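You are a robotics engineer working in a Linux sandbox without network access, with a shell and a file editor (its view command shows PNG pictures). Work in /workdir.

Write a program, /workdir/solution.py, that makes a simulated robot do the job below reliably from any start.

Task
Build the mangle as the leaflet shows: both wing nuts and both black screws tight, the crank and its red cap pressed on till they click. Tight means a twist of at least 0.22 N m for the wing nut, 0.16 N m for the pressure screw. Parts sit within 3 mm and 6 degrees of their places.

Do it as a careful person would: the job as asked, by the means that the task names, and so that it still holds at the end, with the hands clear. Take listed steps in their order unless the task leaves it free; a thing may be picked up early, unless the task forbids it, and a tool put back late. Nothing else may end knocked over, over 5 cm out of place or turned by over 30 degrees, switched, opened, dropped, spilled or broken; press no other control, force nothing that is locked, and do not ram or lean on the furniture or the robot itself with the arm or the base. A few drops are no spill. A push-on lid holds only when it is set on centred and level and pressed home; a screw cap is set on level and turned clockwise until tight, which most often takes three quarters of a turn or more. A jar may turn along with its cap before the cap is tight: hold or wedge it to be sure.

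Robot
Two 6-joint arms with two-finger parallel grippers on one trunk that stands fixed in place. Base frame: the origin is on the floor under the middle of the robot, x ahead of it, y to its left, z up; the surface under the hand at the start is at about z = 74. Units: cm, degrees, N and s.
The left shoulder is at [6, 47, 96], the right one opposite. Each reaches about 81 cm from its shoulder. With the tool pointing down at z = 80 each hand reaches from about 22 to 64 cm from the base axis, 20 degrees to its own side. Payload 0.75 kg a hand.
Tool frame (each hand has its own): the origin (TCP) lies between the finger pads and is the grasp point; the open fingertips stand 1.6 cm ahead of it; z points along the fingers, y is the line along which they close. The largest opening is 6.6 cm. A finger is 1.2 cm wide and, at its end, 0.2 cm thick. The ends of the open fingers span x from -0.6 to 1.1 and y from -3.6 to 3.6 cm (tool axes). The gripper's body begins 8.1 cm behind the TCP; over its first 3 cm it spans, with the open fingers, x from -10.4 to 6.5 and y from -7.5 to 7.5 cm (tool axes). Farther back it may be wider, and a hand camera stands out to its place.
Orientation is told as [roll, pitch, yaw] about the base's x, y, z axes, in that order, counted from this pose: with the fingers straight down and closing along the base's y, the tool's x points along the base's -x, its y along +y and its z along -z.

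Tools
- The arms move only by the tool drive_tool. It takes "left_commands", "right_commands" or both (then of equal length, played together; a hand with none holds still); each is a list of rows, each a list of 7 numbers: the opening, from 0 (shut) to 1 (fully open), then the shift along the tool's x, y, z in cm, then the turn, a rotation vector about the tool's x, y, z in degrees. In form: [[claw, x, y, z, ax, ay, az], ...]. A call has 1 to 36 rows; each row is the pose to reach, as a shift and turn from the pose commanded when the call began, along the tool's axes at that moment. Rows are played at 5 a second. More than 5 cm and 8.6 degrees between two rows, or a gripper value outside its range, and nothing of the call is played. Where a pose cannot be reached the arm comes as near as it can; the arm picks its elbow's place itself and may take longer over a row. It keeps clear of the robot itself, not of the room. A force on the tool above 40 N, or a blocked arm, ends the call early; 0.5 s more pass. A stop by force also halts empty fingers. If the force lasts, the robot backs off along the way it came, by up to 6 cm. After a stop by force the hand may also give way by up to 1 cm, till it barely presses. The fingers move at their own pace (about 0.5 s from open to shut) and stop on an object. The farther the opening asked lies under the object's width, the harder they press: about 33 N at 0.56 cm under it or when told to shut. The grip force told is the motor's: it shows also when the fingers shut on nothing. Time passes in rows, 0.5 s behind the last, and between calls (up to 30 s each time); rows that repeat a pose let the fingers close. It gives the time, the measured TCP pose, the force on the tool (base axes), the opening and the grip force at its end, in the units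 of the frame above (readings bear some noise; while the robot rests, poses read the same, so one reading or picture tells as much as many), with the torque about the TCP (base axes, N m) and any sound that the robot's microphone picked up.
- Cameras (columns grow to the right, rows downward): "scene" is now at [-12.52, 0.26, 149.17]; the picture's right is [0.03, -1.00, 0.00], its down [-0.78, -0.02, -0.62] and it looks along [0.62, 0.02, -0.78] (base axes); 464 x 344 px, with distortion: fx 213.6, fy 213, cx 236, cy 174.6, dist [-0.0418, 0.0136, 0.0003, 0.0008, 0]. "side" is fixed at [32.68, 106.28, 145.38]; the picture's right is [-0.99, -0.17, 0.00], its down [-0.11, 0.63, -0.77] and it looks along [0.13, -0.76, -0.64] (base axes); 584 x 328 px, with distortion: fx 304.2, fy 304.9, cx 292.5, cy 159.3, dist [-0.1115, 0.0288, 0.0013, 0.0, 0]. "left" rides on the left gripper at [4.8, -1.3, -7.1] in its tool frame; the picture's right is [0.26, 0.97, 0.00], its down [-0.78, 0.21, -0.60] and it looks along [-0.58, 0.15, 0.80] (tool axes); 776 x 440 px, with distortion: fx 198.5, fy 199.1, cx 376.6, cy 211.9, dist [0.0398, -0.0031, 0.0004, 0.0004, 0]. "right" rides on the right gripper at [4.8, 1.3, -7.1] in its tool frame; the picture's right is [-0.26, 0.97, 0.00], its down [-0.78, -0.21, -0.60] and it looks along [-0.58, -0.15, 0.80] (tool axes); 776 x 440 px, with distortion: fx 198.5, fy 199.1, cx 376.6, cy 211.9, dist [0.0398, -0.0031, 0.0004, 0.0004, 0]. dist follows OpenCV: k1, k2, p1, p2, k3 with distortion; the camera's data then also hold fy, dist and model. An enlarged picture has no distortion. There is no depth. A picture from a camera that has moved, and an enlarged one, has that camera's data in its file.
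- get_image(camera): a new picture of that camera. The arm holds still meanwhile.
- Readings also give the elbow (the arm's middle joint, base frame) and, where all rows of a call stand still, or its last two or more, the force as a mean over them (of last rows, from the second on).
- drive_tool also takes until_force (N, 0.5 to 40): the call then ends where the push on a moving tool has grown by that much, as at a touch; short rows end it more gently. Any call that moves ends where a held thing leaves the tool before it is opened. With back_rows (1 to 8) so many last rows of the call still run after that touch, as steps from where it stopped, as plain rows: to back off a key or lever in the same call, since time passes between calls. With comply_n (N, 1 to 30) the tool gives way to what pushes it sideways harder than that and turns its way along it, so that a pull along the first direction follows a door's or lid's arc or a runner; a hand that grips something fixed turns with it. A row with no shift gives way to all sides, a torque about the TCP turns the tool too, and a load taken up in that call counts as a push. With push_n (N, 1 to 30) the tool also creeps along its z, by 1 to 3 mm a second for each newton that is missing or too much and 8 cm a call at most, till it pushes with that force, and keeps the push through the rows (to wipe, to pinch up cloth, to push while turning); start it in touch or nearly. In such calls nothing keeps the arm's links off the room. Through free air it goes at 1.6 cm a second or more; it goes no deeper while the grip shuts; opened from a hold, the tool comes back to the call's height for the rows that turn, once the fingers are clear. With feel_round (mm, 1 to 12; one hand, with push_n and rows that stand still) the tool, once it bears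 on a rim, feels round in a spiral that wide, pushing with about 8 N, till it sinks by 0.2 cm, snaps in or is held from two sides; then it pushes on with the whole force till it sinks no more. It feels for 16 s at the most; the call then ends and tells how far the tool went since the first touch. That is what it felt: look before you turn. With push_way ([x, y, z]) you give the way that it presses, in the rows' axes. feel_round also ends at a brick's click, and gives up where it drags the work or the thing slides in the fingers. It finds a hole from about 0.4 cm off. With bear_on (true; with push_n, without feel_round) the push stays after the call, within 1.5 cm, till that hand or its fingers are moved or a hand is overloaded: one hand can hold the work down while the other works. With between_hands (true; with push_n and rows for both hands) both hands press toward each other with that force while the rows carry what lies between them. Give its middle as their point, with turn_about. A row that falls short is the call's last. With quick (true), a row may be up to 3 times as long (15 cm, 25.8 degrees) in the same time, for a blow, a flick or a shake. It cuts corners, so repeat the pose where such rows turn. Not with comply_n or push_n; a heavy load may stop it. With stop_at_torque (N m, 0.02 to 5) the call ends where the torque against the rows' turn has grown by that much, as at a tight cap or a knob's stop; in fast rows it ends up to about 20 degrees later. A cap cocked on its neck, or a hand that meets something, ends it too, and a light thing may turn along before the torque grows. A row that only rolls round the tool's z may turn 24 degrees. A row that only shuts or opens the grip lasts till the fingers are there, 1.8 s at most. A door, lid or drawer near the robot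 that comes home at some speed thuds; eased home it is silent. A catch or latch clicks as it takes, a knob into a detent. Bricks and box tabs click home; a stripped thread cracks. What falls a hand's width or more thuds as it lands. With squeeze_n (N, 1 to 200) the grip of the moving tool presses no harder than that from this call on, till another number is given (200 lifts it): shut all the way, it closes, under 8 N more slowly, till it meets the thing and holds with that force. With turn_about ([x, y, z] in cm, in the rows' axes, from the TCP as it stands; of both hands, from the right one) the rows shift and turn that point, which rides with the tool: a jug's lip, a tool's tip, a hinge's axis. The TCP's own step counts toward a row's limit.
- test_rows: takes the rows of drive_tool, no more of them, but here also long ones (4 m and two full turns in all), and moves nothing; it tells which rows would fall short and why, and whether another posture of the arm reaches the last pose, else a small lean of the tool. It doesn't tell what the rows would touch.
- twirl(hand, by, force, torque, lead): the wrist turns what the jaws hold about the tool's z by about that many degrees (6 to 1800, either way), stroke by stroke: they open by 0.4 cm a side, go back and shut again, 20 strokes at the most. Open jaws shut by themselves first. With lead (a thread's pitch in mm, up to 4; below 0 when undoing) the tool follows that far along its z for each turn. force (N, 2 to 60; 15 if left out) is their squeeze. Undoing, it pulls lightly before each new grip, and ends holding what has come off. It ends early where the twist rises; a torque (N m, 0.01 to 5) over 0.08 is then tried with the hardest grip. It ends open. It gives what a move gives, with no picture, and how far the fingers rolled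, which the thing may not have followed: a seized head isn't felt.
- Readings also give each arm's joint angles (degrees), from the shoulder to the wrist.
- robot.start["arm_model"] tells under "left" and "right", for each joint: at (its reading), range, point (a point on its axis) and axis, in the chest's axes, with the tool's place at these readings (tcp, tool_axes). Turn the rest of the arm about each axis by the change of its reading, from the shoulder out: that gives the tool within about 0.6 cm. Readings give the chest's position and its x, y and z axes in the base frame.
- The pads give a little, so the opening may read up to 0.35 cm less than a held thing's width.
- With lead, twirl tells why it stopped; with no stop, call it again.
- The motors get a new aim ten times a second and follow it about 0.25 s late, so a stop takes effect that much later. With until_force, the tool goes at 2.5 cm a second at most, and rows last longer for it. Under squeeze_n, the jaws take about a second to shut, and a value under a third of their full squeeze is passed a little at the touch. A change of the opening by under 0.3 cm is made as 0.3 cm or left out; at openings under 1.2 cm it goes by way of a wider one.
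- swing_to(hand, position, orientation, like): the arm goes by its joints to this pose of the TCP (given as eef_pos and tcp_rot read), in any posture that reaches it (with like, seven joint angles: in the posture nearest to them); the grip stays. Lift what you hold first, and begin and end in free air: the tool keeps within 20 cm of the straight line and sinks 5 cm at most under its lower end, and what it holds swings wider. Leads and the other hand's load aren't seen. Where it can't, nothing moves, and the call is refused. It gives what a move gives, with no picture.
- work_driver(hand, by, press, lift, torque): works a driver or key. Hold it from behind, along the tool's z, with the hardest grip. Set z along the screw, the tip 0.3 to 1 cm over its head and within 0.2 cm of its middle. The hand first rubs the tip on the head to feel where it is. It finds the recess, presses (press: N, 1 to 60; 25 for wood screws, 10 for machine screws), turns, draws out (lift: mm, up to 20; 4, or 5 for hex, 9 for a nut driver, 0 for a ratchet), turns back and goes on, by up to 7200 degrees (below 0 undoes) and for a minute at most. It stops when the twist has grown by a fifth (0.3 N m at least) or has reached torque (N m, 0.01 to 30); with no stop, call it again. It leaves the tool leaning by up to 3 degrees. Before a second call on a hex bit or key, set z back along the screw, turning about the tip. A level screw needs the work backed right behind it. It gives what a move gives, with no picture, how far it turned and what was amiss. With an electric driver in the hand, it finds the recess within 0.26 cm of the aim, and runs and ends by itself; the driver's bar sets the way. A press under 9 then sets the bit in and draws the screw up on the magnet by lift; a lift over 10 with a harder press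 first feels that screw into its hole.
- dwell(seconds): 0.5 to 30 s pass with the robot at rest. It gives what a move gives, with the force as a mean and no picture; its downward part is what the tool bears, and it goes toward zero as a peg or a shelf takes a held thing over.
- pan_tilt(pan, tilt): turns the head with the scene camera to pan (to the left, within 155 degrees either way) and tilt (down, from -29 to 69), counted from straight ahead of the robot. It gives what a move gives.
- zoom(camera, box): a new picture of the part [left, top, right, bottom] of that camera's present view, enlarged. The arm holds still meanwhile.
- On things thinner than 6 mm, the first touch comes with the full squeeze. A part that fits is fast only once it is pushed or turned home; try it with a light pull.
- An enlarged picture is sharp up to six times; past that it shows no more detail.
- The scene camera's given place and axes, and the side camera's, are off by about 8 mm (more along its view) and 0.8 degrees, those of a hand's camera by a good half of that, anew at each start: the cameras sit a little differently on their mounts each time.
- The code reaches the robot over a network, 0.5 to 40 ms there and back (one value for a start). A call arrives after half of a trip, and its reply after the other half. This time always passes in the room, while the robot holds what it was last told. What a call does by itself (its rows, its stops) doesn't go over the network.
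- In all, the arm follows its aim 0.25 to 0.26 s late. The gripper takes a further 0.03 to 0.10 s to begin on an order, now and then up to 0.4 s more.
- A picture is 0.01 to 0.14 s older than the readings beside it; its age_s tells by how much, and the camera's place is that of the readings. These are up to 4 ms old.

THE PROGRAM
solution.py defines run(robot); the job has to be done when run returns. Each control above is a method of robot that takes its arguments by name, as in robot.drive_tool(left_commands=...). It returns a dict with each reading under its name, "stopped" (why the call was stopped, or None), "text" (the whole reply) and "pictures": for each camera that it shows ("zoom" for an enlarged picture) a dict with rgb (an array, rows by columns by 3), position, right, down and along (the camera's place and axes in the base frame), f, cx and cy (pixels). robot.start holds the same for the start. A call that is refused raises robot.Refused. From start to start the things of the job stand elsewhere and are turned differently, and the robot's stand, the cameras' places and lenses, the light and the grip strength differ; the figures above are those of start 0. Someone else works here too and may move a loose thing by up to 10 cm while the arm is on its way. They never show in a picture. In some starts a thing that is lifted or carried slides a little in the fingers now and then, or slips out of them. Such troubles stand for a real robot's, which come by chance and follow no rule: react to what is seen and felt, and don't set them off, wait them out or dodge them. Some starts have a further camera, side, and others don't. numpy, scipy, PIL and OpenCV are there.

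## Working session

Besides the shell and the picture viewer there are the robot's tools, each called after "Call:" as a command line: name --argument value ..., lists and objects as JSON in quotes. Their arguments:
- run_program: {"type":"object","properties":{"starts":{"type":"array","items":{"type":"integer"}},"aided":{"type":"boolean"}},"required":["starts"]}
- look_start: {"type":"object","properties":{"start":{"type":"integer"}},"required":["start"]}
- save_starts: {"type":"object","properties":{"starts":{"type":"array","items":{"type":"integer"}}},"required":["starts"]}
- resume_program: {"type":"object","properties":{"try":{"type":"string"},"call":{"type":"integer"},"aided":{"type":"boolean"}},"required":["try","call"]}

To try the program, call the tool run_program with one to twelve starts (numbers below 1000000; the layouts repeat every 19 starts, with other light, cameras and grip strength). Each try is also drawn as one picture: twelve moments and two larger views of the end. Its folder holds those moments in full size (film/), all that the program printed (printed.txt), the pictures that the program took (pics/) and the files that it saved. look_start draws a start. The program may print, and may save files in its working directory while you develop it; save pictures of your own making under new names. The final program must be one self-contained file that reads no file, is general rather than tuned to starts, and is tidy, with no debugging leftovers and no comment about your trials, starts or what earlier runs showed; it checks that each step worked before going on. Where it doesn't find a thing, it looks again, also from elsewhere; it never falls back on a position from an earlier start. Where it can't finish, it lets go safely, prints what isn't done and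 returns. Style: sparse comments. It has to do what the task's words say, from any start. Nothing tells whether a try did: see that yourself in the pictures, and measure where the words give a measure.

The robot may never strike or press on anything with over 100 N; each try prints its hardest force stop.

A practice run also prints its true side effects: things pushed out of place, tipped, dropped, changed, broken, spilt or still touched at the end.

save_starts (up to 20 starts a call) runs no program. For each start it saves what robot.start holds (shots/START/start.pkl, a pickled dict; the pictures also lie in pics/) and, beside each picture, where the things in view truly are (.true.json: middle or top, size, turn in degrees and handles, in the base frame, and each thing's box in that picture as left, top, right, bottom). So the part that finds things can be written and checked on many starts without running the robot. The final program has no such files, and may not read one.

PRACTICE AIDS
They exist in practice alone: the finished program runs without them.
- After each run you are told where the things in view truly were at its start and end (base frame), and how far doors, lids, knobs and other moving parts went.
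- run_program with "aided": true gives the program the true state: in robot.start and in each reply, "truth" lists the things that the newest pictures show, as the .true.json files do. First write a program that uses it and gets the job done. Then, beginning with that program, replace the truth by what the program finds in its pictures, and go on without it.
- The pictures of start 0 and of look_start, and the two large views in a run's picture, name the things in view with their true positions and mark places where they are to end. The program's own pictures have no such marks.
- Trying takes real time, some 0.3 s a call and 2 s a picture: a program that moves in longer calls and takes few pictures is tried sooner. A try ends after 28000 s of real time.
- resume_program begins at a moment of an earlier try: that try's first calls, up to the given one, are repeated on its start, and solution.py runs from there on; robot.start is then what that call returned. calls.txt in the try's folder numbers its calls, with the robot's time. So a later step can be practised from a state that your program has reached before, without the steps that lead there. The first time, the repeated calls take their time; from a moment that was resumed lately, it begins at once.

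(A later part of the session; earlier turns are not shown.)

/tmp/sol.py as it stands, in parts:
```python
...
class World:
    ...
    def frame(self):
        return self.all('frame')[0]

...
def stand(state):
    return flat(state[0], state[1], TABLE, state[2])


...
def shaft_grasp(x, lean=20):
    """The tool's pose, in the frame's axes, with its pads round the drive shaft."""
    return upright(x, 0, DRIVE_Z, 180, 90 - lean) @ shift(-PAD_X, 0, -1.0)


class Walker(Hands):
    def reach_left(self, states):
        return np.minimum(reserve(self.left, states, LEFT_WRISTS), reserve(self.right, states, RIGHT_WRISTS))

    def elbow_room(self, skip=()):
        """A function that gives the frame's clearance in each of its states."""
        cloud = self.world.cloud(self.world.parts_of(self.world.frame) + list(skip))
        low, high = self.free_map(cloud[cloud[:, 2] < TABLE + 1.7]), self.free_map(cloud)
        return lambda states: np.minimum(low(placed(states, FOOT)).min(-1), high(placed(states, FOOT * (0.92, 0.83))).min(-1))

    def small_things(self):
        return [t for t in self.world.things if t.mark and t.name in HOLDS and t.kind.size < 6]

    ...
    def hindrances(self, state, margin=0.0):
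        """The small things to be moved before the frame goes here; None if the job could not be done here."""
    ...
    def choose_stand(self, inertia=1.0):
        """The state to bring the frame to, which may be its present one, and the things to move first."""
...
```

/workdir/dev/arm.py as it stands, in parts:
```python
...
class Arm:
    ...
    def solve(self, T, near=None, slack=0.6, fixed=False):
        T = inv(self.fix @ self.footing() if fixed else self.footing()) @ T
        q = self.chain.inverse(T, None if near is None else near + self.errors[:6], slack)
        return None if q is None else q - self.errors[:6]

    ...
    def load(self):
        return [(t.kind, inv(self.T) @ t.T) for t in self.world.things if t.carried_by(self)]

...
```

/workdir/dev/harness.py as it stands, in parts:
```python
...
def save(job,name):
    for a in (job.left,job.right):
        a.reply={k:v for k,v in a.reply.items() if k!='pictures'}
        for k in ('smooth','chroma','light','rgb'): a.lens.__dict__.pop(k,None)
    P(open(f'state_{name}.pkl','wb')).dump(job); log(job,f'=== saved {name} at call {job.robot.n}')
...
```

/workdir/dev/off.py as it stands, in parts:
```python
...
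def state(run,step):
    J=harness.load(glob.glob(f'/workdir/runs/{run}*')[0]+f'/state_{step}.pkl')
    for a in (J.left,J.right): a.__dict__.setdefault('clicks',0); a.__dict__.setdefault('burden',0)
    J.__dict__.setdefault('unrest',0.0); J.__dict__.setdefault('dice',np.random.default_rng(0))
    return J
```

Call:
run_program --starts '[100,119,138,101,102,103,104,106]'

```text
start 100: the program ran to its end; ended at 310 s after 216 calls; force stops 0; side effects: none; picture: runs/078_start100/film.png
truly, at the start (base frame, cm): mangle frame middle [57.1, 7.9, 83.8], turned -93.0 degrees; drip pan middle [60.8, -27.1, 75.0], turned -94.0 degrees; drive roller middle [51.7, 30.2, 76.8], turned -95.0 degrees; pressure roller middle [50.9, 37.9, 76.8], turned -95.0 degrees; top bar middle [33.2, 10.6, 75.3], turned -91.0 degrees; brass bearing middle [31.3, -7.6, 75.1], turned -102.0 degrees; sliding bearing middle [37.2, -8.2, 75.7], turned -83.0 degrees; coil spring middle [34.5, -21.0, 75.4], turned -115.0 degrees; spring button middle [30.3, -19.0, 74.7], turned -101.0 degrees; feed board middle [50.4, 47.1, 74.5], turned -2.0 degrees; brass bearing middle [43.3, -2.5, 75.1], turned -108.0 degrees; sliding bearing middle [32.5, -14.6, 75.7], turned -97.0 degrees; coil spring middle [37.9, -14.0, 75.4], turned -109.0 degrees; spring button middle [32.8, -30.1, 74.7], turned -71.0 degrees; feed board middle [52.2, 57.1, 74.5], turned 1.0 degrees; wing nut middle [37.2, -4.0, 75.0], turned 14.0 degrees
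truly, at the end (base frame, cm): mangle frame middle [37.3, 13.3, 83.8], turned -109.0 degrees; drip pan middle [37.2, 13.4, 76.6], turned -109.0 degrees; drive roller middle [51.7, 30.2, 76.8], turned -95.0 degrees; pressure roller middle [50.9, 37.9, 76.8], turned -95.0 degrees; top bar middle [45.6, 68.7, 75.3], turned 0.0 degrees; brass bearing middle [31.3, -7.6, 75.1], turned -102.0 degrees; sliding bearing middle [37.2, -8.2, 75.7], turned -83.0 degrees; coil spring middle [34.5, -21.0, 75.4], turned -115.0 degrees; spring button middle [30.3, -19.0, 74.7], turned -101.0 degrees; feed board middle [50.4, 47.1, 74.5], turned -2.0 degrees; brass bearing middle [35.1, 58.4, 75.1], turned -30.0 degrees; sliding bearing middle [32.5, -14.6, 75.7], turned -97.0 degrees; coil spring middle [37.9, -14.0, 75.4], turned -109.0 degrees; spring button middle [32.8, -30.1, 74.7], turned -71.0 degrees; feed board middle [52.2, 57.1, 74.5], turned 1.0 degrees; wing nut middle [37.2, -4.0, 75.0], turned 14.0 degrees
real 371 cpu 48 MB 325

start 119: the program ran to its end; ended at 337 s after 224 calls; force stops 0; side effects: none; picture: runs/078_start119/film.png
truly, at the start (base frame, cm): mangle frame middle [57.1, 7.9, 83.8], turned -93.0 degrees; drip pan middle [60.8, -27.1, 75.0], turned -94.0 degrees; drive roller middle [51.7, 30.2, 76.8], turned -95.0 degrees; pressure roller middle [50.9, 37.9, 76.8], turned -95.0 degrees; top bar middle [33.2, 10.6, 75.3], turned -91.0 degrees; brass bearing middle [31.3, -7.6, 75.1], turned -102.0 degrees; sliding bearing middle [37.2, -8.2, 75.7], turned -83.0 degrees; coil spring middle [34.5, -21.0, 75.4], turned -115.0 degrees; spring button middle [30.3, -19.0, 74.7], turned -101.0 degrees; feed board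 middle [50.4, 47.1, 74.5], turned -2.0 degrees; brass bearing middle [43.3, -2.5, 75.1], turned -108.0 degrees; sliding bearing middle [32.5, -14.6, 75.7], turned -97.0 degrees; coil spring middle [37.9, -14.0, 75.4], turned -109.0 degrees; spring button middle [32.8, -30.1, 74.7], turned -71.0 degrees; feed board middle [52.2, 57.1, 74.5], turned 1.0 degrees; wing nut middle [37.2, -4.0, 75.0], turned 14.0 degrees
truly, at the end (base frame, cm): mangle frame middle [38.4, 14.0, 83.8], turned -94.0 degrees; drip pan middle [38.3, 14.0, 76.6], turned -94.0 degrees; drive roller middle [51.7, 30.2, 76.8], turned -95.0 degrees; pressure roller middle [50.9, 37.9, 76.8], turned -95.0 degrees; top bar middle [45.2, 68.4, 75.3], turned 0.0 degrees; brass bearing middle [31.3, -7.6, 75.1], turned -102.0 degrees; sliding bearing middle [37.2, -8.2, 75.7], turned -83.0 degrees; coil spring middle [34.5, -21.0, 75.4], turned -115.0 degrees; spring button middle [30.3, -19.0, 74.7], turned -101.0 degrees; feed board middle [50.4, 47.1, 74.5], turned -2.0 degrees; brass bearing middle [35.0, 58.1, 75.1], turned -120.0 degrees; sliding bearing middle [32.5, -14.6, 75.7], turned -97.0 degrees; coil spring middle [37.9, -14.0, 75.4], turned -109.0 degrees; spring button middle [32.8, -30.1, 74.7], turned -71.0 degrees; feed board middle [52.2, 57.1, 74.5], turned 1.0 degrees; wing nut middle [37.2, -4.0, 75.0], turned 14.0 degrees
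real 379 cpu 52 MB 326

start 138: the program ran to its end; ended at 448 s after 317 calls; force stops 0; side effects: none; picture: runs/078_start138/film.png
truly, at the start (base frame, cm): mangle frame middle [57.1, 7.9, 83.8], turned -93.0 degrees; drip pan middle [60.8, -27.1, 75.0], turned -94.0 degrees; drive roller middle [51.7, 30.2, 76.8], turned -95.0 degrees; pressure roller middle [50.9, 37.9, 76.8], turned -95.0 degrees; top bar middle [33.2, 10.6, 75.3], turned -91.0 degrees; brass bearing middle [31.3, -7.6, 75.1], turned -102.0 degrees; sliding bearing middle [37.2, -8.2, 75.7], turned -83.0 degrees; coil spring middle [34.5, -21.0, 75.4], turned -115.0 degrees; spring button middle [30.3, -19.0, 74.7], turned -101.0 degrees; feed board middle [50.4, 47.1, 74.5], turned -2.0 degrees; brass bearing middle [43.3, -2.5, 75.1], turned -108.0 degrees; sliding bearing middle [32.5, -14.6, 75.7], turned -97.0 degrees; coil spring middle [37.9, -14.0, 75.4], turned -109.0 degrees; spring button middle [32.8, -30.1, 74.7], turned -71.0 degrees; feed board middle [52.2, 57.1, 74.5], turned 1.0 degrees; wing nut middle [37.2, -4.0, 75.0], turned 14.0 degrees
truly, at the end (base frame, cm): mangle frame middle [34.6, 14.1, 83.8], turned -91.0 degrees; drip pan middle [34.5, 14.2, 76.6], turned -91.0 degrees; drive roller middle [51.7, 30.2, 76.8], turned -95.0 degrees; pressure roller middle [50.9, 37.9, 76.8], turned -95.0 degrees; top bar middle [44.8, 68.3, 75.3], turned -1.0 degrees; brass bearing middle [31.3, -7.6, 75.1], turned -102.0 degrees; sliding bearing middle [37.2, -8.2, 75.7], turned -83.0 degrees; coil spring middle [34.5, -21.0, 75.4], turned -115.0 degrees; spring button middle [30.3, -19.0, 74.7], turned -101.0 degrees; feed board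 middle [50.4, 47.1, 74.5], turned -2.0 degrees; brass bearing middle [34.1, 58.0, 75.1], turned -121.0 degrees; sliding bearing middle [32.5, -14.6, 75.7], turned -97.0 degrees; coil spring middle [37.9, -14.0, 75.4], turned -109.0 degrees; spring button middle [32.8, -30.1, 74.7], turned -71.0 degrees; feed board middle [52.2, 57.1, 74.5], turned 1.0 degrees; wing nut middle [40.4, 62.6, 75.0], turned 29.0 degrees
real 517 cpu 69 MB 326

start 101: the program ran to its end; ended at 325 s after 220 calls; force stops 2, the hardest at 41 N; side effects: none; picture: runs/078_start101/film.png
truly, at the start (base frame, cm): mangle frame middle [56.8, 19.6, 83.8], turned -103.0 degrees; drip pan middle [64.0, -14.5, 75.0], turned -102.0 degrees; drive roller middle [53.5, 40.0, 76.8], turned -83.0 degrees; pressure roller middle [51.1, 47.3, 76.8], turned -83.0 degrees; top bar middle [37.1, 19.4, 75.3], turned -100.0 degrees; brass bearing middle [30.1, -0.6, 75.1], turned -89.0 degrees; sliding bearing middle [51.9, -4.5, 75.7], turned -87.0 degrees; coil spring middle [40.2, -6.5, 75.4], turned -69.0 degrees; spring button middle [36.2, -10.8, 74.7], turned -91.0 degrees; feed board middle [50.0, 56.1, 74.5], turned 0.0 degrees; brass bearing middle [33.3, -6.3, 75.1], turned -83.0 degrees; sliding bearing middle [39.3, 0.8, 75.7], turned -95.0 degrees; coil spring middle [37.3, -20.3, 75.4], turned -91.0 degrees; spring button middle [35.9, -16.1, 74.7], turned -124.0 degrees; feed board middle [57.9, 64.6, 74.5], turned 5.0 degrees; wing nut middle [46.8, 2.4, 75.0], turned 7.0 degrees
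truly, at the end (base frame, cm): mangle frame middle [36.9, 21.2, 83.8], turned -98.0 degrees; drip pan middle [36.9, 21.3, 76.6], turned 82.0 degrees; drive roller middle [53.5, 40.0, 76.8], turned -83.0 degrees; pressure roller middle [51.1, 47.3, 76.8], turned -83.0 degrees; top bar middle [42.9, 70.6, 75.3], turned 30.0 degrees; brass bearing middle [30.1, -0.6, 75.1], turned -89.0 degrees; sliding bearing middle [51.9, -4.5, 75.7], turned -87.0 degrees; coil spring middle [40.2, -6.5, 75.4], turned -69.0 degrees; spring button middle [36.2, -10.8, 74.7], turned -91.0 degrees; feed board middle [50.0, 56.1, 74.5], turned 0.0 degrees; brass bearing middle [33.3, -6.3, 75.1], turned -83.0 degrees; sliding bearing middle [39.3, 0.8, 75.7], turned -95.0 degrees; coil spring middle [37.3, -20.3, 75.4], turned -91.0 degrees; spring button middle [35.9, -16.1, 74.7], turned -124.0 degrees; feed board middle [57.9, 64.6, 74.5], turned 5.0 degrees; wing nut middle [46.8, 2.4, 75.0], turned 7.0 degrees
real 379 cpu 44 MB 326

start 102: the program ran to its end; ended at 318 s after 229 calls; force stops 0; side effects: none; picture: runs/078_start102/film.png
truly, at the start (base frame, cm): mangle frame middle [55.6, 11.3, 83.8], turned -84.0 degrees; drip pan middle [60.5, -25.6, 75.0], turned -69.0 degrees; drive roller middle [49.0, 30.0, 76.8], turned -87.0 degrees; pressure roller middle [47.2, 37.5, 76.8], turned -87.0 degrees; top bar middle [37.2, 9.9, 75.3], turned -98.0 degrees; brass bearing middle [30.8, -8.0, 75.1], turned -77.0 degrees; sliding bearing middle [37.1, -5.9, 75.7], turned -81.0 degrees; coil spring middle [41.3, -15.5, 75.4], turned -124.0 degrees; spring button middle [35.0, -22.1, 74.7], turned -85.0 degrees; feed board middle [42.8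, 45.6, 74.5], turned 2.0 degrees; brass bearing middle [32.4, -13.3, 75.1], turned -98.0 degrees; sliding bearing middle [49.2, -4.6, 75.7], turned -92.0 degrees; coil spring middle [31.1, -23.0, 75.4], turned -106.0 degrees; spring button middle [31.9, -29.7, 74.7], turned -78.0 degrees; feed board middle [54.0, 59.1, 74.5], turned -18.0 degrees; wing nut middle [41.2, -10.9, 75.0], turned -10.0 degrees
truly, at the end (base frame, cm): mangle frame middle [38.2, 13.1, 83.8], turned -106.0 degrees; drip pan middle [38.2, 13.2, 76.6], turned -106.0 degrees; drive roller middle [49.0, 30.0, 76.8], turned -87.0 degrees; pressure roller middle [47.2, 37.5, 76.8], turned -87.0 degrees; top bar middle [48.3, 69.6, 75.3], turned 0.0 degrees; brass bearing middle [30.8, -8.0, 75.1], turned -77.0 degrees; sliding bearing middle [37.1, -5.9, 75.7], turned -81.0 degrees; coil spring middle [41.3, -15.5, 75.4], turned -124.0 degrees; spring button middle [35.0, -22.1, 74.7], turned -85.0 degrees; feed board middle [42.8, 45.6, 74.5], turned 2.0 degrees; brass bearing middle [32.4, -13.3, 75.1], turned -98.0 degrees; sliding bearing middle [49.2, -4.6, 75.7], turned -92.0 degrees; coil spring middle [31.1, -23.0, 75.4], turned -106.0 degrees; spring button middle [31.9, -29.7, 74.7], turned -78.0 degrees; feed board middle [54.0, 59.1, 74.5], turned -18.0 degrees; wing nut middle [41.2, -10.9, 75.0], turned -10.0 degrees
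real 380 cpu 46 MB 325

start 103: the program ran to its end; ended at 227 s after 150 calls; force stops 0; side effects: none; picture: runs/078_start103/film.png
truly, at the start (base frame, cm): mangle frame middle [52.4, 24.7, 83.8], turned -101.0 degrees; drip pan middle [60.3, -7.2, 75.0], turned -116.0 degrees; drive roller middle [41.1, 44.8, 76.8], turned -91.0 degrees; pressure roller middle [39.8, 52.4, 76.8], turned -91.0 degrees; top bar middle [31.0, 25.1, 75.3], turned -100.0 degrees; brass bearing middle [28.9, 5.9, 75.1], turned -105.0 degrees; sliding bearing middle [35.7, 5.0, 75.7], turned -93.0 degrees; coil spring middle [36.5, -3.7, 75.4], turned -93.0 degrees; spring button middle [30.2, -6.5, 74.7], turned -72.0 degrees; feed board middle [47.6, 61.3, 74.5], turned 3.0 degrees; brass bearing middle [29.1, -0.2, 75.1], turned -96.0 degrees; sliding bearing middle [36.3, 0.8, 75.7], turned -86.0 degrees; coil spring middle [45.7, -17.0, 75.4], turned -97.0 degrees; spring button middle [29.8, -13.3, 74.7], turned -75.0 degrees; feed board middle [45.4, 69.7, 74.5], turned 1.0 degrees; wing nut middle [43.0, 7.5, 75.0], turned 13.0 degrees
truly, at the end (base frame, cm): mangle frame middle [48.1, 27.9, 83.8], turned -134.0 degrees; drip pan middle [48.2, 27.9, 76.6], turned -134.0 degrees; drive roller middle [41.1, 44.8, 76.8], turned -91.0 degrees; pressure roller middle [39.8, 52.4, 76.8], turned -91.0 degrees; top bar middle [39.9, 81.7, 75.3], turned 15.0 degrees; brass bearing middle [28.9, 5.9, 75.1], turned -105.0 degrees; sliding bearing middle [35.7, 5.0, 75.7], turned -93.0 degrees; coil spring middle [36.5, -3.7, 75.4], turned -93.0 degrees; spring button middle [30.2, -6.5, 74.7], turned -72.0 degrees; feed board middle [47.6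, 61.3, 74.5], turned 3.0 degrees; brass bearing middle [29.1, -0.2, 75.1], turned -96.0 degrees; sliding bearing middle [36.3, 0.8, 75.7], turned -86.0 degrees; coil spring middle [45.7, -17.0, 75.4], turned -97.0 degrees; spring button middle [29.8, -13.3, 74.7], turned -75.0 degrees; feed board middle [45.4, 69.7, 74.5], turned 1.0 degrees; wing nut middle [43.0, 7.5, 75.0], turned 13.0 degrees
real 270 cpu 34 MB 326

start 104: the program ran to its end; ended at 240 s after 172 calls; force stops 0; side effects: none; picture: runs/078_start104/film.png
truly, at the start (base frame, cm): mangle frame middle [57.5, 31.0, 83.8], turned -84.0 degrees; drip pan middle [62.7, -3.0, 75.0], turned -89.0 degrees; drive roller middle [49.1, 50.0, 76.8], turned -85.0 degrees; pressure roller middle [46.9, 57.4, 76.8], turned -85.0 degrees; top bar middle [39.2, 30.4, 75.3], turned -80.0 degrees; brass bearing middle [29.6, 12.1, 75.1], turned -88.0 degrees; sliding bearing middle [35.6, 12.6, 75.7], turned -76.0 degrees; coil spring middle [37.6, -2.6, 75.4], turned -107.0 degrees; spring button middle [30.0, 0.7, 74.7], turned -66.0 degrees; feed board middle [47.4, 65.8, 74.5], turned -1.0 degrees; brass bearing middle [33.7, 8.0, 75.1], turned -85.0 degrees; sliding bearing middle [41.2, 5.0, 75.7], turned -97.0 degrees; coil spring middle [51.3, -2.3, 75.4], turned -110.0 degrees; spring button middle [32.5, -9.3, 74.7], turned -77.0 degrees; feed board middle [50.5, 79.3, 74.5], turned 29.0 degrees; wing nut middle [51.5, 10.0, 75.0], turned 11.0 degrees
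truly, at the end (base frame, cm): mangle frame middle [46.9, 29.2, 83.8], turned -100.0 degrees; drip pan middle [46.8, 29.3, 76.6], turned -100.0 degrees; drive roller middle [49.1, 50.0, 76.8], turned -85.0 degrees; pressure roller middle [46.9, 57.4, 76.8], turned -85.0 degrees; top bar middle [40.1, 83.8, 75.3], turned 44.0 degrees; brass bearing middle [29.6, 12.1, 75.1], turned -88.0 degrees; sliding bearing middle [35.6, 12.6, 75.7], turned -76.0 degrees; coil spring middle [37.6, -2.6, 75.4], turned -107.0 degrees; spring button middle [30.0, 0.7, 74.7], turned -66.0 degrees; feed board middle [47.4, 65.8, 74.5], turned -1.0 degrees; brass bearing middle [33.7, 8.0, 75.1], turned -85.0 degrees; sliding bearing middle [41.2, 5.0, 75.7], turned -97.0 degrees; coil spring middle [51.3, -2.3, 75.4], turned -110.0 degrees; spring button middle [32.5, -9.3, 74.7], turned -77.0 degrees; feed board middle [50.5, 79.3, 74.5], turned 29.0 degrees; wing nut middle [51.5, 10.0, 75.0], turned 11.0 degrees
real 278 cpu 35 MB 326

start 106: the program ran to its end; ended at 238 s after 146 calls; force stops 0; side effects: none; picture: runs/078_start106/film.png
truly, at the start (base frame, cm): mangle frame middle [46.4, 33.4, 83.8], turned -88.0 degrees; drip pan middle [55.2, 0.7, 75.0], turned -103.0 degrees; drive roller middle [47.6, 51.7, 76.8], turned -92.0 degrees; pressure roller middle [46.5, 59.4, 76.8], turned -92.0 degrees; top bar middle [28.7, 35.0, 75.3], turned -97.0 degrees; brass bearing middle [29.2, 16.4, 75.1], turned -84.0 degrees; sliding bearing middle [36.0, 15.1, 75.7], turned -85.0 degrees; coil spring middle [47.1, 15.5, 75.4], turned -77.0 degrees; spring button middle [26.9, 3.9, 74.7], turned -79.0 degrees; feed board middle [34.4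, 70.3, 74.5], turned 1.0 degrees; brass bearing middle [26.9, 11.4, 75.1], turned -101.0 degrees; sliding bearing middle [40.5, 5.3, 75.7], turned -74.0 degrees; coil spring middle [35.4, 9.5, 75.4], turned -86.0 degrees; spring button middle [26.3, -1.8, 74.7], turned -97.0 degrees; feed board middle [49.5, 83.1, 74.5], turned -25.0 degrees; wing nut middle [41.3, 15.5, 75.0], turned 8.0 degrees
truly, at the end (base frame, cm): mangle frame middle [41.5, 31.2, 83.8], turned -96.0 degrees; drip pan middle [41.4, 31.2, 76.6], turned -96.0 degrees; drive roller middle [47.6, 51.7, 76.8], turned -92.0 degrees; pressure roller middle [46.5, 59.4, 76.8], turned -92.0 degrees; top bar middle [31.3, 89.2, 75.3], turned 90.0 degrees; brass bearing middle [29.2, 16.4, 75.1], turned -84.0 degrees; sliding bearing middle [36.0, 15.1, 75.7], turned -85.0 degrees; coil spring middle [47.1, 15.5, 75.4], turned -77.0 degrees; spring button middle [26.9, 3.9, 74.7], turned -79.0 degrees; feed board middle [34.4, 70.3, 74.5], turned 1.0 degrees; brass bearing middle [26.9, 11.4, 75.1], turned -101.0 degrees; sliding bearing middle [40.5, 5.3, 75.7], turned -74.0 degrees; coil spring middle [35.4, 9.5, 75.4], turned -86.0 degrees; spring button middle [26.3, -1.8, 74.7], turned -97.0 degrees; feed board middle [49.5, 83.1, 74.5], turned -25.0 degrees; wing nut middle [41.3, 15.5, 75.0], turned 8.0 degrees
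real 277 cpu 40 MB 326
```

```bash
cd /workdir/dev; for s in 100 119 138 101 103; do echo "== $s"; ./wk 078_start$s | cut -c1-230; done; grep -h "stopped=" ../runs/078_start101/log.txt | cut -c1-260
```

```text
== 100
shift top bar by left to [44. 69.] 180 lean 0 tilt 0 to 0 span 2.6 2.6 | shift pan by right to [34. 10.] 90 lean 0 tilt 0 to 0 span 0.3 0.3 | 
walk [57.1 8.2 -92.2] reach -15.6 | shift brass bearing by left to [34. 58.] 150 lean 24 tilt 0 to 0 span  | tow L 45 to [54.7 6.3 -78.3] | up [-0. 0.0 0.0] 0.5 f [5.7 -3.4 -17.7] | towed [-0.7 -1.0 0.3] f [-1. 5.8 -13.2] 1.4 | to
walk [54.7 6.5 -78. ] reach -16.1 | tow L 35 to [47.4 10.2 -70.9] | up [-0. 0.0 0.0] 0.3 f [2.5 -1.2 -18.2] | towed [-1.5 1.6 -1.3] f [17.4 -13.1 -12.7] 1.4 | towed [-0.6 1.0 -1.4] f [18.6 -17.2 -5. ] 1.3 | off [0.1 1.4 -0.9] | 
walk [49.5 9.3 -73.0] reach -11.0 | tow L 35 to [49.8 9.5 -74.6] | up [-0.0 0.0 0.0] 0.2 f [5.1 -3.9 -18.4] | towed [0.4 0.4 0.2] f [-4.1 -2.6 -13. ] 1.4 | towed [0.2 0.3 0.2] f [-2.9 -5.6 -16.1] 1.4 | off [-0.0 0.0 0.0] | 
walk [49.6 9.3 -73.5] reach -11.0 | tow L 35 to [48.2 10.0 -72.0] | up [-0.0 0.0 0.0] 0.2 f [3. -3.2 -19.2] | towed [-0.8 0.3 0.2] f [14.7 -10.4 -21.3] 1.3 | towed [0.0 0.0 0.0] f [12.6 -11.1 -22.4] 1.4 | off [-0. 0.0 -0.2] | 
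walk [48.2 10.0 -72.3] reach -9.6 | tow R 45 to [47.9 10.0 -73.7] | up [-0.0 0.1 0.1] 0.6 f [-3.2 10.6 -22.2] | towed [-0.7 0.1 0.3] f [10.4 -17.5 -10.5] 1.4 | towed [-0.2 0.0 0.3] f [12.9 -21.5 -10.6] 1.4 | off [0.0 0.0 -0.1] | 
walk [48.0 10.0 -73.6] reach -9.4 | tow R 35 to [43.3 12.7 -98.6] | up [0.0 0.0 0.1] 0.8 f [-1.7 3.5 -18. ] | towed [0.0 0.9 0.1] f [2.1 -9.5 -14.6] 1.4 | towed [0.7 0.2 0.1] f [2.1 -12. -16. ] 1.3 | towed [0.7 0.2 0.1] f [-1.6 -8
walk [43.0 11.9 -101. ] reach -2.9 | tow L 45 to [40.1 12.1 -90.9] | up [-0.0 0.0 0.0] 0.4 f [-1.4 -1. -14.6] | towed [-0.1 0.6 0.2] f [6.5 -6.9 -23. ] 1.4 | towed [-0.0 0.6 0.2] f [7.4 -11.9 -24.9] 1.4 | towed [0.1 -0.0 0.0] f [7
walk [40.0 12.0 -91.4] reach -1.8 | tow R 0 to [38.0 14.2 -105.2] | up [0.0 0.1 0.2] 0.3 f [-4.8 8.9 -24.3] | towed [0.4 1.1 0.5] f [5. -12.5 -12.7] 1.4 | towed [1.0 0.6 0.4] f [3.5 -18.7 -14.1] 1.4 | towed [1.4 0.3 0.4] f [-2.4 -
walk [37.1 13.5 -108.1] reach 2.4 | 
== 119
shift top bar by left to [44. 69.] 180 lean 0 tilt 0 to 0 span 2.6 2.6 | shift pan by right to [34. 10.] 90 lean 0 tilt 0 to 0 span 0.3 0.3 | 
walk [56.8 8.2 -92.4] reach -15.4 | shift brass bearing by left to [34. 58.] 60 lean 24 tilt 0 to 0 span 2 | tow L 55 to [52.3 8.4 -78.4 ] | up [-0.0 0.0 0.1] 0.6 f [5.5 -1.6 -18.8] | towed [-0.9 0.2 -0.2] f [9.2 -3.6 -16.7] 1.4 |
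walk [53.0 8.1 -77.4] reach -13.9 | tow L 45 to [44.2 9.7 -63.4] | up [-0.0 0.0 0.0] 0.6 f [4.7 -5.4 -19.9] |  [123] drive_tool stopped=stopped in row 6 (left hand): the held thing | locate failed 0.2 n 964 <23> | recover frame ne
walk [51.8 8.5 -74.0] reach -13.0 | tow L 45 to [44.1 11.6 -66.8] | up [-0. 0.0 0.0] 0.3 f [2.8 -2.3 -19. ] |  [143] drive_tool stopped=stopped in row 6 (left hand): the held thing | locate failed 0.0 n 837 <27> | recover frame ne
walk [50.2 9.2 -72.4] reach -11.5 | tow L 35 to [46.8 9.4 -65.4] | up [0.0 0.0 0.1] 0.3 f [3.4 -0.8 -20.1] | towed [-1.4 0. -0.0] f [11.1 -3.3 -16.4] 1.4 | towed [-0.9 0.1 -0.1] f [18.2 -9.8 -13.7] 1.4 | towed [-0.0 0.0 -0.1] f [1
walk [47.3 9.5 -65.1 ] reach -9.5 | tow L 25 to [43.3 12.5 -66.6] | up [-0.0 0. 0.0] 0.3 f [1.4 -1.4 -21.9] | towed [-1.7 1.3 -0.7] f [16.1 -12.9 -15.1] 1.4 | towed [-0.5 0.5 -0.9] f [17.5 -15. -10.1] 1.4 | off [0.5 0.1 -2.1] | 
walk [44.3 11.6 -68.5] reach -6.0 | tow L 45 to [44.0 11.5 -66.8] | up [-0.0 0.0 0.0] 0.4 f [3.9 -4. -23.2] | towed [-0.2 -0.3 0.2] f [0.2 4. -15.5] 1.4 | off [-0.1 -0.0 0.0] | 
walk [44.1 11.7 -67.7] reach -5.8 | tow R 35 to [39.2 14.0 -92.9] | up [-0.1 0.0 0.0] 0.7 f [0.8 -1.4 -13.1] | towed [-0.0 0.7 0.2] f [3.9 -9.7 -14.4] 1.4 | towed [0.5 0.3 0.2 ] f [2.7 -11.9 -15.3] 1.4 | towed [0.6 0.1 0.1] f [0.6
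walk [39.1 13.4 -95.3] reach -0.0 | tow L 25 to [38.1 14.5 -93.8] | up [-0.0 -0.0 0.0] 0.6 f [2.1 -1.9 -20. ] | towed [-0.3 0.7 0.3] f [9.4 -10.4 -22.4] 1.4 | towed [0.2 0.1 -0.1 ] f [9. -11.7 -24.6] 1.4 | off [0.2 0.1 0.2] | 
walk [38.1 14.0 -93.5] reach 0.9 | 
== 138
shift top bar by left to [44. 69.] 180 lean 0 tilt 0 to 0 span 2.6 2.6 | shift pan by right to [34. 9.] 90 lean 0 tilt 0 to 0 span 0.3 0.3 | 
walk [57.4 8.3 -92.2 ] reach -15.8 | shift brass bearing by left to [34. 58.] 60 lean 24 tilt 0 to 0 span 2 | tow L 55 to [52.3 10.7 -82.1] | up [-0.0 0.0 0.0] 0.5 f [4.4 -4.1 -15.9] | towed [-0.9 1.4 -1.3] f [15.5 -11.7 -11.8] 1.
walk [55.1 8.9 -84.5] reach -14.4 | tow L 35 to [49.8 7.4 -65.7] | up [-0.0 0.0 0.0] 0.1 f [2.7 -2.5 -16.5] | towed [-1.9 -0.8 -0.4] f [7.6 3. -10.4] 1.4 | towed [-1.0 -0.1 -0.4] f [11.1 1.5 -8.8] 1.4 | towed [-0.8 0.0 -0.4] f [17
walk [51.3 7.7 -64.7] reach -13.5 | tow L 35 to [43.2 9.7 -57.6] | up [-0.0 -0.0 0.1] 0.6 f [-0.4 2.8 -22.2] |  [144] drive_tool stopped=stopped in row 6 (left hand): the held thing | locate failed 0.1 n 836 <25> | recover frame n
walk [50.1 8.3 -64.4] reach -12.3 | tow L 35 to [47.4 5.8 -50.3] | up [0.0 0.0 0.0] 0.4 f [2.1 0.6 -20.7] | towed [-1.2 -0.6 0.3] f [5.1 2.9 -17.9] 1.4 | towed [-0.5 -0.0 0.1] f [9.6 0. -19.7] 1.4 | off [-0.0 0.1 0.6 ] | 
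walk [48.1 5.9 -49.7] reach -12.7 | shift wing nut by left to [40. 63.] 30 lean 12 tilt 0 to 0 span 3.4 3. | tow L 25 to [43.7 8.5 -53.8] | up [0.0 0.0 0.0] 0.4 f [4.4 -3.2 -17. ] | towed [-2.3 0.5 -0.4] f [17. -13.9 -15.7] 1.4 | 
walk [45.0 8.0 -56.5] reach -9.1 | tow L 45 to [43.6 9.0 -57.8] | up [-0.0 0.0 0.0] 0.2 f [4. -3.3 -21.9] | towed [-0.7 0.3 0.4] f [9.5 -12.3 -20.8] 1.4 | towed [-0.2 -0.1 0.1] f [12. -10.8 -24.1] 1.4 | off [-0.0 -0.1 -0.8] | 
walk [43.7 9.2 -58.7] reach -7.4 | tow L 25 to [46.4 7.6 -57.3] | up [-0.0 -0.0 0.1] 0.3 f [-1.1 2.1 -21.6] | towed [1.9 -0.8 0.5] f [-17.8 16.5 -6.1] 1.4 | off [0.0 0.2 1.4] | 
walk [44.6 8.1 -56.9 ] reach -8.8 | tow L 45 to [43.6 9.7 -60.7] | up [-0. 0.0 0.0] 0.3 f [3.2 -5.4 -21.3] | towed [-0.4 0.5 0.2] f [9.7 -11.7 -19.6] 1.4 | towed [-0.1 -0.2 0.1] f [9.8 -10.9 -21.8] 1.4 | off [0.0 -0.2 -1.3] | 
walk [43.6 9.9 -62.0] reach -6.8 | tow L 25 to [41.6 8.9 -55.0] | up [-0. -0. 0.0] 0.4 f [3.2 -2.2 -22.5] | towed [-1.2 -0.1 0.0] f [8.2 -0.2 -18.9] 1.4 | towed [-0.7 0.1 0.0] f [13.4 -3.8 -17.4] 1.4 | towed [-0.5 0.1 -0.0] f [17.
walk [42.3 8.7 -54.8] reach -6.9 | tow L 25 to [42.4 9.0 -56.3] | up [0.0 0.0 0.0] 0.3 f [1.4 -1.2 -21.9] | towed [0.1 0.3 0.6 ] f [3. -8.2 -19.4] 1.4 | towed [-0.0 -0.0 0.5] f [4.3 -8.6 -23. ] 1.4 | off [0.0 -0.1 0.2] | 
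walk [42.3 8.9 -56.1] reach -6.8 | tow L 25 to [40.4 11.8 -63.1] | up [-0.0 -0. 0.0] 0.4 f [1.8 -1. -20.7] | towed [-0.9 0.9 -0.1] f [10.1 -13.7 -16.8] 1.4 | towed [-0.3 0.0 -0.4] f [13.3 -14.1 -16. ] 1.4 | off [0.4 -0.1 -2.1] | 
walk [40.8 11.3 -65.3 ] reach -4.0 | tow L 25 to [38.9 13.7 -69.2] | up [0.0 0.0 0.0] 0.2 f [3.1 -3.5 -22.6] | towed [-0.8 1.1 -0.1] f [10.5 -13.2 -18.1] 1.4 | towed [-0.2 0.1 -0.4] f [11.8 -13.6 -15.7] 1.4 | off [0.3 -0.0 -1.5] |
walk [39.2 13.2 -70.8] reach -1.5 | tow L 25 to [39.0 13.0 -69.3] | up [0.0 0.0 0.0] 0.4 f [3.7 -3.6 -22.3] | towed [0.1 -0.0 0.3] f [-1.5 2.9 -15.6] 1.4 | off [0.1 0.0 0.0] | 
walk [39.0 13.0 -69.2] reach -1.6 | tow R 25 to [35.1 14.7 -88.1] | up [0.0 0.0 0.1] 0.5 f [-0.8 6.2 -21.5] | towed [-0.3 0.6 0.3] f [3.5 -9. -14.6] 1.4 | towed [0.5 0.1 0.2] f [3.3 -12.2 -18.7] 1.4 | towed [0.6 0.0 0.2] f [1.7 -1
walk [34.9 14.4 -90.3] reach 2.8 | 
== 101
shift top bar by left to [43. 70.] -150 lean 0 tilt 0 to 0 span 2.6 2. | shift pan by right to [37. 15.] 90 lean 24 tilt 0 to 0 span 0.3 0.3 |  [77] drive_tool stopped=stopped in row 6 (left hand): the force on th | note Bump() | 
walk [58.2 19.0 -101.8 ] reach -10.8 | tow L 0 to [46.3 19.4 -69.8] | up [-0.0 -0.0 0.1] 0.2 f [-4.3 -1.2 -22.2] | towed [-1.6 -0.9 0.4] f [16. -2.4 -12.7] 1.4 | towed [0.3 0.0 0.1] f [11.7 -2.4 -22.8] 1.5 | locate failed 0.2 n 10
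walk [49.0 21.5 -58.0] reach -12.8 | tow L 35 to [46.8 19.7 -48.3] | up [-0.0 -0.1 0.1 ] 0.4 f [2. -2.4 -21.3] | towed [-0.8 -0.0 0.1 ] f [8. -0.6 -23.2] 1.3 | towed [-0.4 0.1 0.1 ] f [13. -4.4 -21.8] 1.3 | off [0.1 0.1 0.2 ] | 
walk [47.5 19.5 -48.1] reach -17.1 | tow R 35 to [40.6 20.5 -80.0] | up [-0.0 -0.0 0.0] 0.4 f [5.1 -5.5 -19.4] | towed [-0.3 0.4 0.1] f [4. -9.7 -16.1] 1.4 | towed [0.3 0.1 0.1] f [4.3 -10.2 -19. ] 1.4 | off [0.3 0.5 -1.6] | 
walk [40.8 20.0 -81.7] reach 2.5 | tow R 0 to [38.1 21.8 -95.6 ] | up [-0.0 0.0 0.0] 0.4 f [0.2 -2.7 -22. ] | towed [0.3 1.1 0.2] f [3. -11.9 -13.4] 1.4 | towed [1.1 0.6 0.1] f [2.5 -14. -16.7] 1.3 | towed [1.1 0.5 0.0] f [-5.2 -1
walk [37.3 21.0 -98.1] reach 6.7 | 
== 103
shift top bar by left to [40. 81.] -165 lean 0 tilt 0 to 0 span 2.6 2. | shift pan by right to [32. 20.] 75 lean 35 tilt 0 to 0 span 0.3 0.3 | 
walk [52.4 23.6 -101.1] reach -3.6 | tow L 0 to [52.2 22.2 -97.4] | up [-0.0 -0.0 0.1] 0.4 f [-5.7 0. -23.8] | towed [-0.8 -1.7 0.4] f [6. 5.2 -13.7] 1.4 | towed [-0.2 -1.6 0.4] f [3.8 10.4 -15. ] 1.4 | towed [0.2 -1.4 0.3] f [-2.
walk [51.9 22.8 -98.7] reach -3.3 | tow L 0 to [52.8 21.5 -100.2] | up [-0.0 -0.0 0.1] 0.2 f [-3. -2.6 -23. ] | towed [0.2 -1.4 0.4] f [-11.2 9.6 -12.9] 1.4 | towed [-0.6 -1.4 0.2] f [-11.1 12.5 -14.8] 1.4 | towed [-0.7 -1.3 0.1] 
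walk [52.7 23.0 -102.8] reach -4.2 | tow R 0 to [49.9 27.7 -127.7] | up [-0.0 0.0 0.0] 0.4 f [-1.5 -0.1 -20.4] | towed [1.0 2.3 0.2] f [-1.1 -9.7 -6.7] 1.4 | towed [1.5 1.5 0.2] f [-8.1 -11.8 -6.4] 1.4 | towed [1.6 1.1 0.2] f [-18
walk [50.0 27.3 -130.2] reach 0.1 | tow R 0 to [48.5 27.2 -131.7] | up [-0.0 0.0 0.1 ] 0.4 f [-3. 2.6 -23.3] | towed [-1.2 -0.0 0.3] f [12.8 -4.5 -15.8] 1.4 | towed [-0.2 -0.6 0.3] f [14.3 -2. -20.3] 1.4 | towed [-0.0 -0.7 0.2] f 
walk [48.0 27.1 -134.3] reach 2.0 | 
  [77] drive_tool stopped=stopped in row 6 (left hand): the force on the tool passed its limit at 41 N (the readings are from after the stop); the commanded pose is now the measured one heard=None
  [88] drive_tool stopped=stopped in row 3 (left hand): the force on the tool passed its limit at 40 N (the readings are from after the stop); the commanded pose is now the measured one heard=None
```

```bash
cd /workdir/dev; awk '{printf "%s:%s ", $1, substr($4,1,1)}' ../runs/077_start100/calls.txt | cut -c1-10 >/dev/null; ls ../runs/077_start100/pics | grep png | tr '\n' ' '; echo; cat ../runs/077_start100/pics/$(ls ../runs/077_start100/pics | grep json | tail -1) | head -c 600
```

```text
000_left.png 000_right.png 000_scene.png 000_side.png 008_scene.png 009_zoom.png 010_zoom.png 011_zoom.png 012_zoom.png 013_zoom.png 014_zoom.png 015_zoom.png 016_zoom.png 017_zoom.png 018_zoom.png 021_right.png 023_right.png 026_right.png 031_left.png 033_left.png 036_left.png 039_zoom.png 055_left.png 058_left.png 060_left.png 063_zoom.png 076_left.png 079_left.png 081_left.png 084_zoom.png 093_left.png 101_zoom.png 114_right.png 123_left.png 126_zoom.png 140_left.png 142_left.png 145_left.png 147_left.png 150_zoom.png 161_left.png 163_left.png 165_left.png 168_left.png 170_zoom.png 179_left.png 181_left.png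 189_left.png 190_left.png 194_zoom.png 201_zoom.png 209_left.png 222_left.png 224_left.png 237_left.png 239_left.png 251_left.png 253_left.png 264_left.png 266_left.png 280_left.png 282_left.png 294_left.png 296_left.png 307_left.png 310_left.png 323_left.png 325_left.png 336_left.png 338_left.png 349_left.png 352_left.png 362_left.png 364_left.png 374_left.png 377_left.png 387_left.png 389_left.png 400_left.png 403_left.png 413_left.png 415_left.png 427_left.png 430_left.png 445_left.png 447_left.png 453_left.png 460_left.png 
{"position": [31.36, 24.66, 99.84], "right": [-0.0061, 0.9972, -0.0756], "down": [0.8057, 0.0496, 0.5902], "along": [0.5923, -0.0572, -0.8037], "f": 198.5, "cx": 376.6, "cy": 211.9, "fy": 199.1, "dist": [0.0398, -0.0031, 0.0004, 0.0004, 0], "model": "radial", "age_s": 0.048}
```

```bash
cd /workdir/dev; free -m | head -2; cat off.py; cat > t70.py <<'EOF'
from off import *
import json,glob
J=state('078_start100','walk_frame')
w=J.world
for st in ((36.3,13.8,-108),(36.3,14.1,-107.2),(37.1,13.5,-108.1)):
    w.frame.lay(stand(np.array(st))); here=np.array(st)
    print(st,'reach',J.reach_left(here),'room',J.elbow_room(J.small_things())(here),'hind',J.hindrances(here) and [t.name for t in J.hindrances(here)], J.hindrances(here) is None, [J.right.solve(stand(here)@shaft_grasp(x))[4] for x in (13,19)])
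    g,h=J.choose_stand(3.5); print('   goal',g,[t.name for t in h])
for f in sorted(glob.glob('/workdir/runs/077_start100/pics/*left.json')):
    d=json.load(open(f)); n=int(f.split('/')[-1][:3])
    if n>130: print(n,d['position'],np.round(d['along'],2))
EOF
python t70.py; awk -F'[][ ]' '$2>=60 && $2<=112' ../runs/078_start101/log.txt | cut -c1-200
```

```text
               total        used        free      shared  buff/cache   available
Mem:            3984         357        3657          13         188        3627
# offline helpers: load a saved state with a robot that does nothing
from job import *
import harness,glob
Job.log=lambda self,text,*a,**k: print(text)
def state(run,step):
    J=harness.load(glob.glob(f'/workdir/runs/{run}*')[0]+f'/state_{step}.pkl')
    for a in (J.left,J.right): a.__dict__.setdefault('clicks',0); a.__dict__.setdefault('burden',0)
    J.__dict__.setdefault('unrest',0.0); J.__dict__.setdefault('dice',np.random.default_rng(0))
    return J
[61 116s] fetch pan lean 15 height 0.0
[64 126s] locate 0.56 n 912 fix [ 0.08  0.02 -0.12 -0.06 -0.18  0.27] <12>
[66 128s] spot pan 0.68 edges 0.62 <13>
[73 136s] take pan left miss [-0.15  0.05 -0.05  0.2  -0.15 -0.15] opening 0.22 settle [0.17, 0.26, 0.12]
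[76 140s] holds pan 0.66 [-0.    0.04 -0.    0.22 -0.09  0.36] 0.66 [-0.    0.04 -0.01  0.28 -0.17  0.46] <14>
[77 141s] note Bump()
[77 141s] back off
[81 145s] holds pan 0.50 [ 0.   -0.03  0.08  0.39 -2.17 -0.81] 0.62 [-0.18  0.03 -0.45  3.94 -4.89 -1.07] <15>
[83 147s] holds pan 0.47 [-0.    0.   -0.01  0.25 -0.03 -0.12] 0.47 [-0.02 -0.   -0.09  0.58 -0.26 -0.16] <16>
[86 150s]   pan (0.45, 0.0, 1) [-0.31  0.91  0.51] f [ 1.1 -1.  10.3]
[87 151s]   pan (-0.5, 0.0, 1) [-0.25  0.68  0.53] f [11.8 -5.1 -1.4]
[88 152s] note Bump()
[88 152s] back off
[92 157s] holds pan 0.60 [-0.    0.01 -0.05 -0.38 -0.19 -0.09] 0.63 [-0.05 -0.01 -0.18  0.34 -0.38 -0.  ] <17>
[94 159s] holds pan 0.48 [-0.    0.   -0.01  0.23  0.04 -0.12] 0.49 [-0.02 -0.01 -0.09  0.54 -0.38 -0.15] <18>
[97 162s]   pan (0.45, 0.0, 1) [-0.42  0.7   0.83] f [-3.3  1.9 11.4]
[98 163s]   pan (-0.5, 0.0, 1) [-0.27  0.5   0.84] f [ 4.  -0.7  4.5]
[99 165s]   pan (-0.5, -0.1, 0) [0.06 0.49 1.27] f [-4.2  2.8 11.7]
[103 168s] locate 0.32 n 151 fix [0. 0. 0. 0. 0. 0.] <19>
[104 168s] inspect pan 0.18 n 278 off [0.08 0.14 0.03] [-3.05  0.05  0.46] of [0.18] <20>
[104 168s] seated pan 0.18 off 0.00
[105 168s] locate 0.32 n 153 fix [0. 0. 0. 0. 0. 0.] <21>
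[106 168s] inspect pan 0.59 n 229 off [0.24 0.56 0.18] [3.26 0.75 1.36] of [0.19 0.52 0.59] <22>
[106 168s] seated pan 0.59 off 0.77
[107 171s] shift pan by left to [37. 21.] -75 lean 24 tilt 3 to 0 span 0.3 0.3
[109 179s] locate 0.64 n 426 fix [ 0.09 -0.14  0.1  -0.7   0.02  0.07] <23>
[110 179s] inspect pan 0.43 n 255 off [ 0.12 -0.34  0.39] [-3.82 -2.52  1.51] of [0.43] <24>Traceback (most recent call last):
  File "/workdir/dev/t70.py", line 7, in <module>
    print(st,'reach',J.reach_left(here),'room',J.elbow_room(J.small_things())(here),'hind',J.hindrances(here) and [t.name for t in J.hindrances(here)], J.hindrances(here) is None, [J.right.solve(stand(here)@shaft_grasp(x))[4] for x in (13,19)])
                                                                                                                                                                                     ~~~~~~~~~~~~~~~~~~~~~~~~~~~~~~~~~~~~~~~~~^^^
TypeError: 'NoneType' object is not subscriptable
```

```bash
cd /workdir/runs/077_start100/pics; python -c "
from PIL import Image
fs='140 145 147 165 168 179 189 427 430 445 447 453 460'.split()[1:]
im=Image.new('RGB',(1552,3*220))
for i,f in enumerate(fs): im.paste(Image.open(f+'_left.png').resize((388,220)),(i%4*388,i//4*220))
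im.save('/workdir/pics/a.png')"
```

```text
(no output)
```

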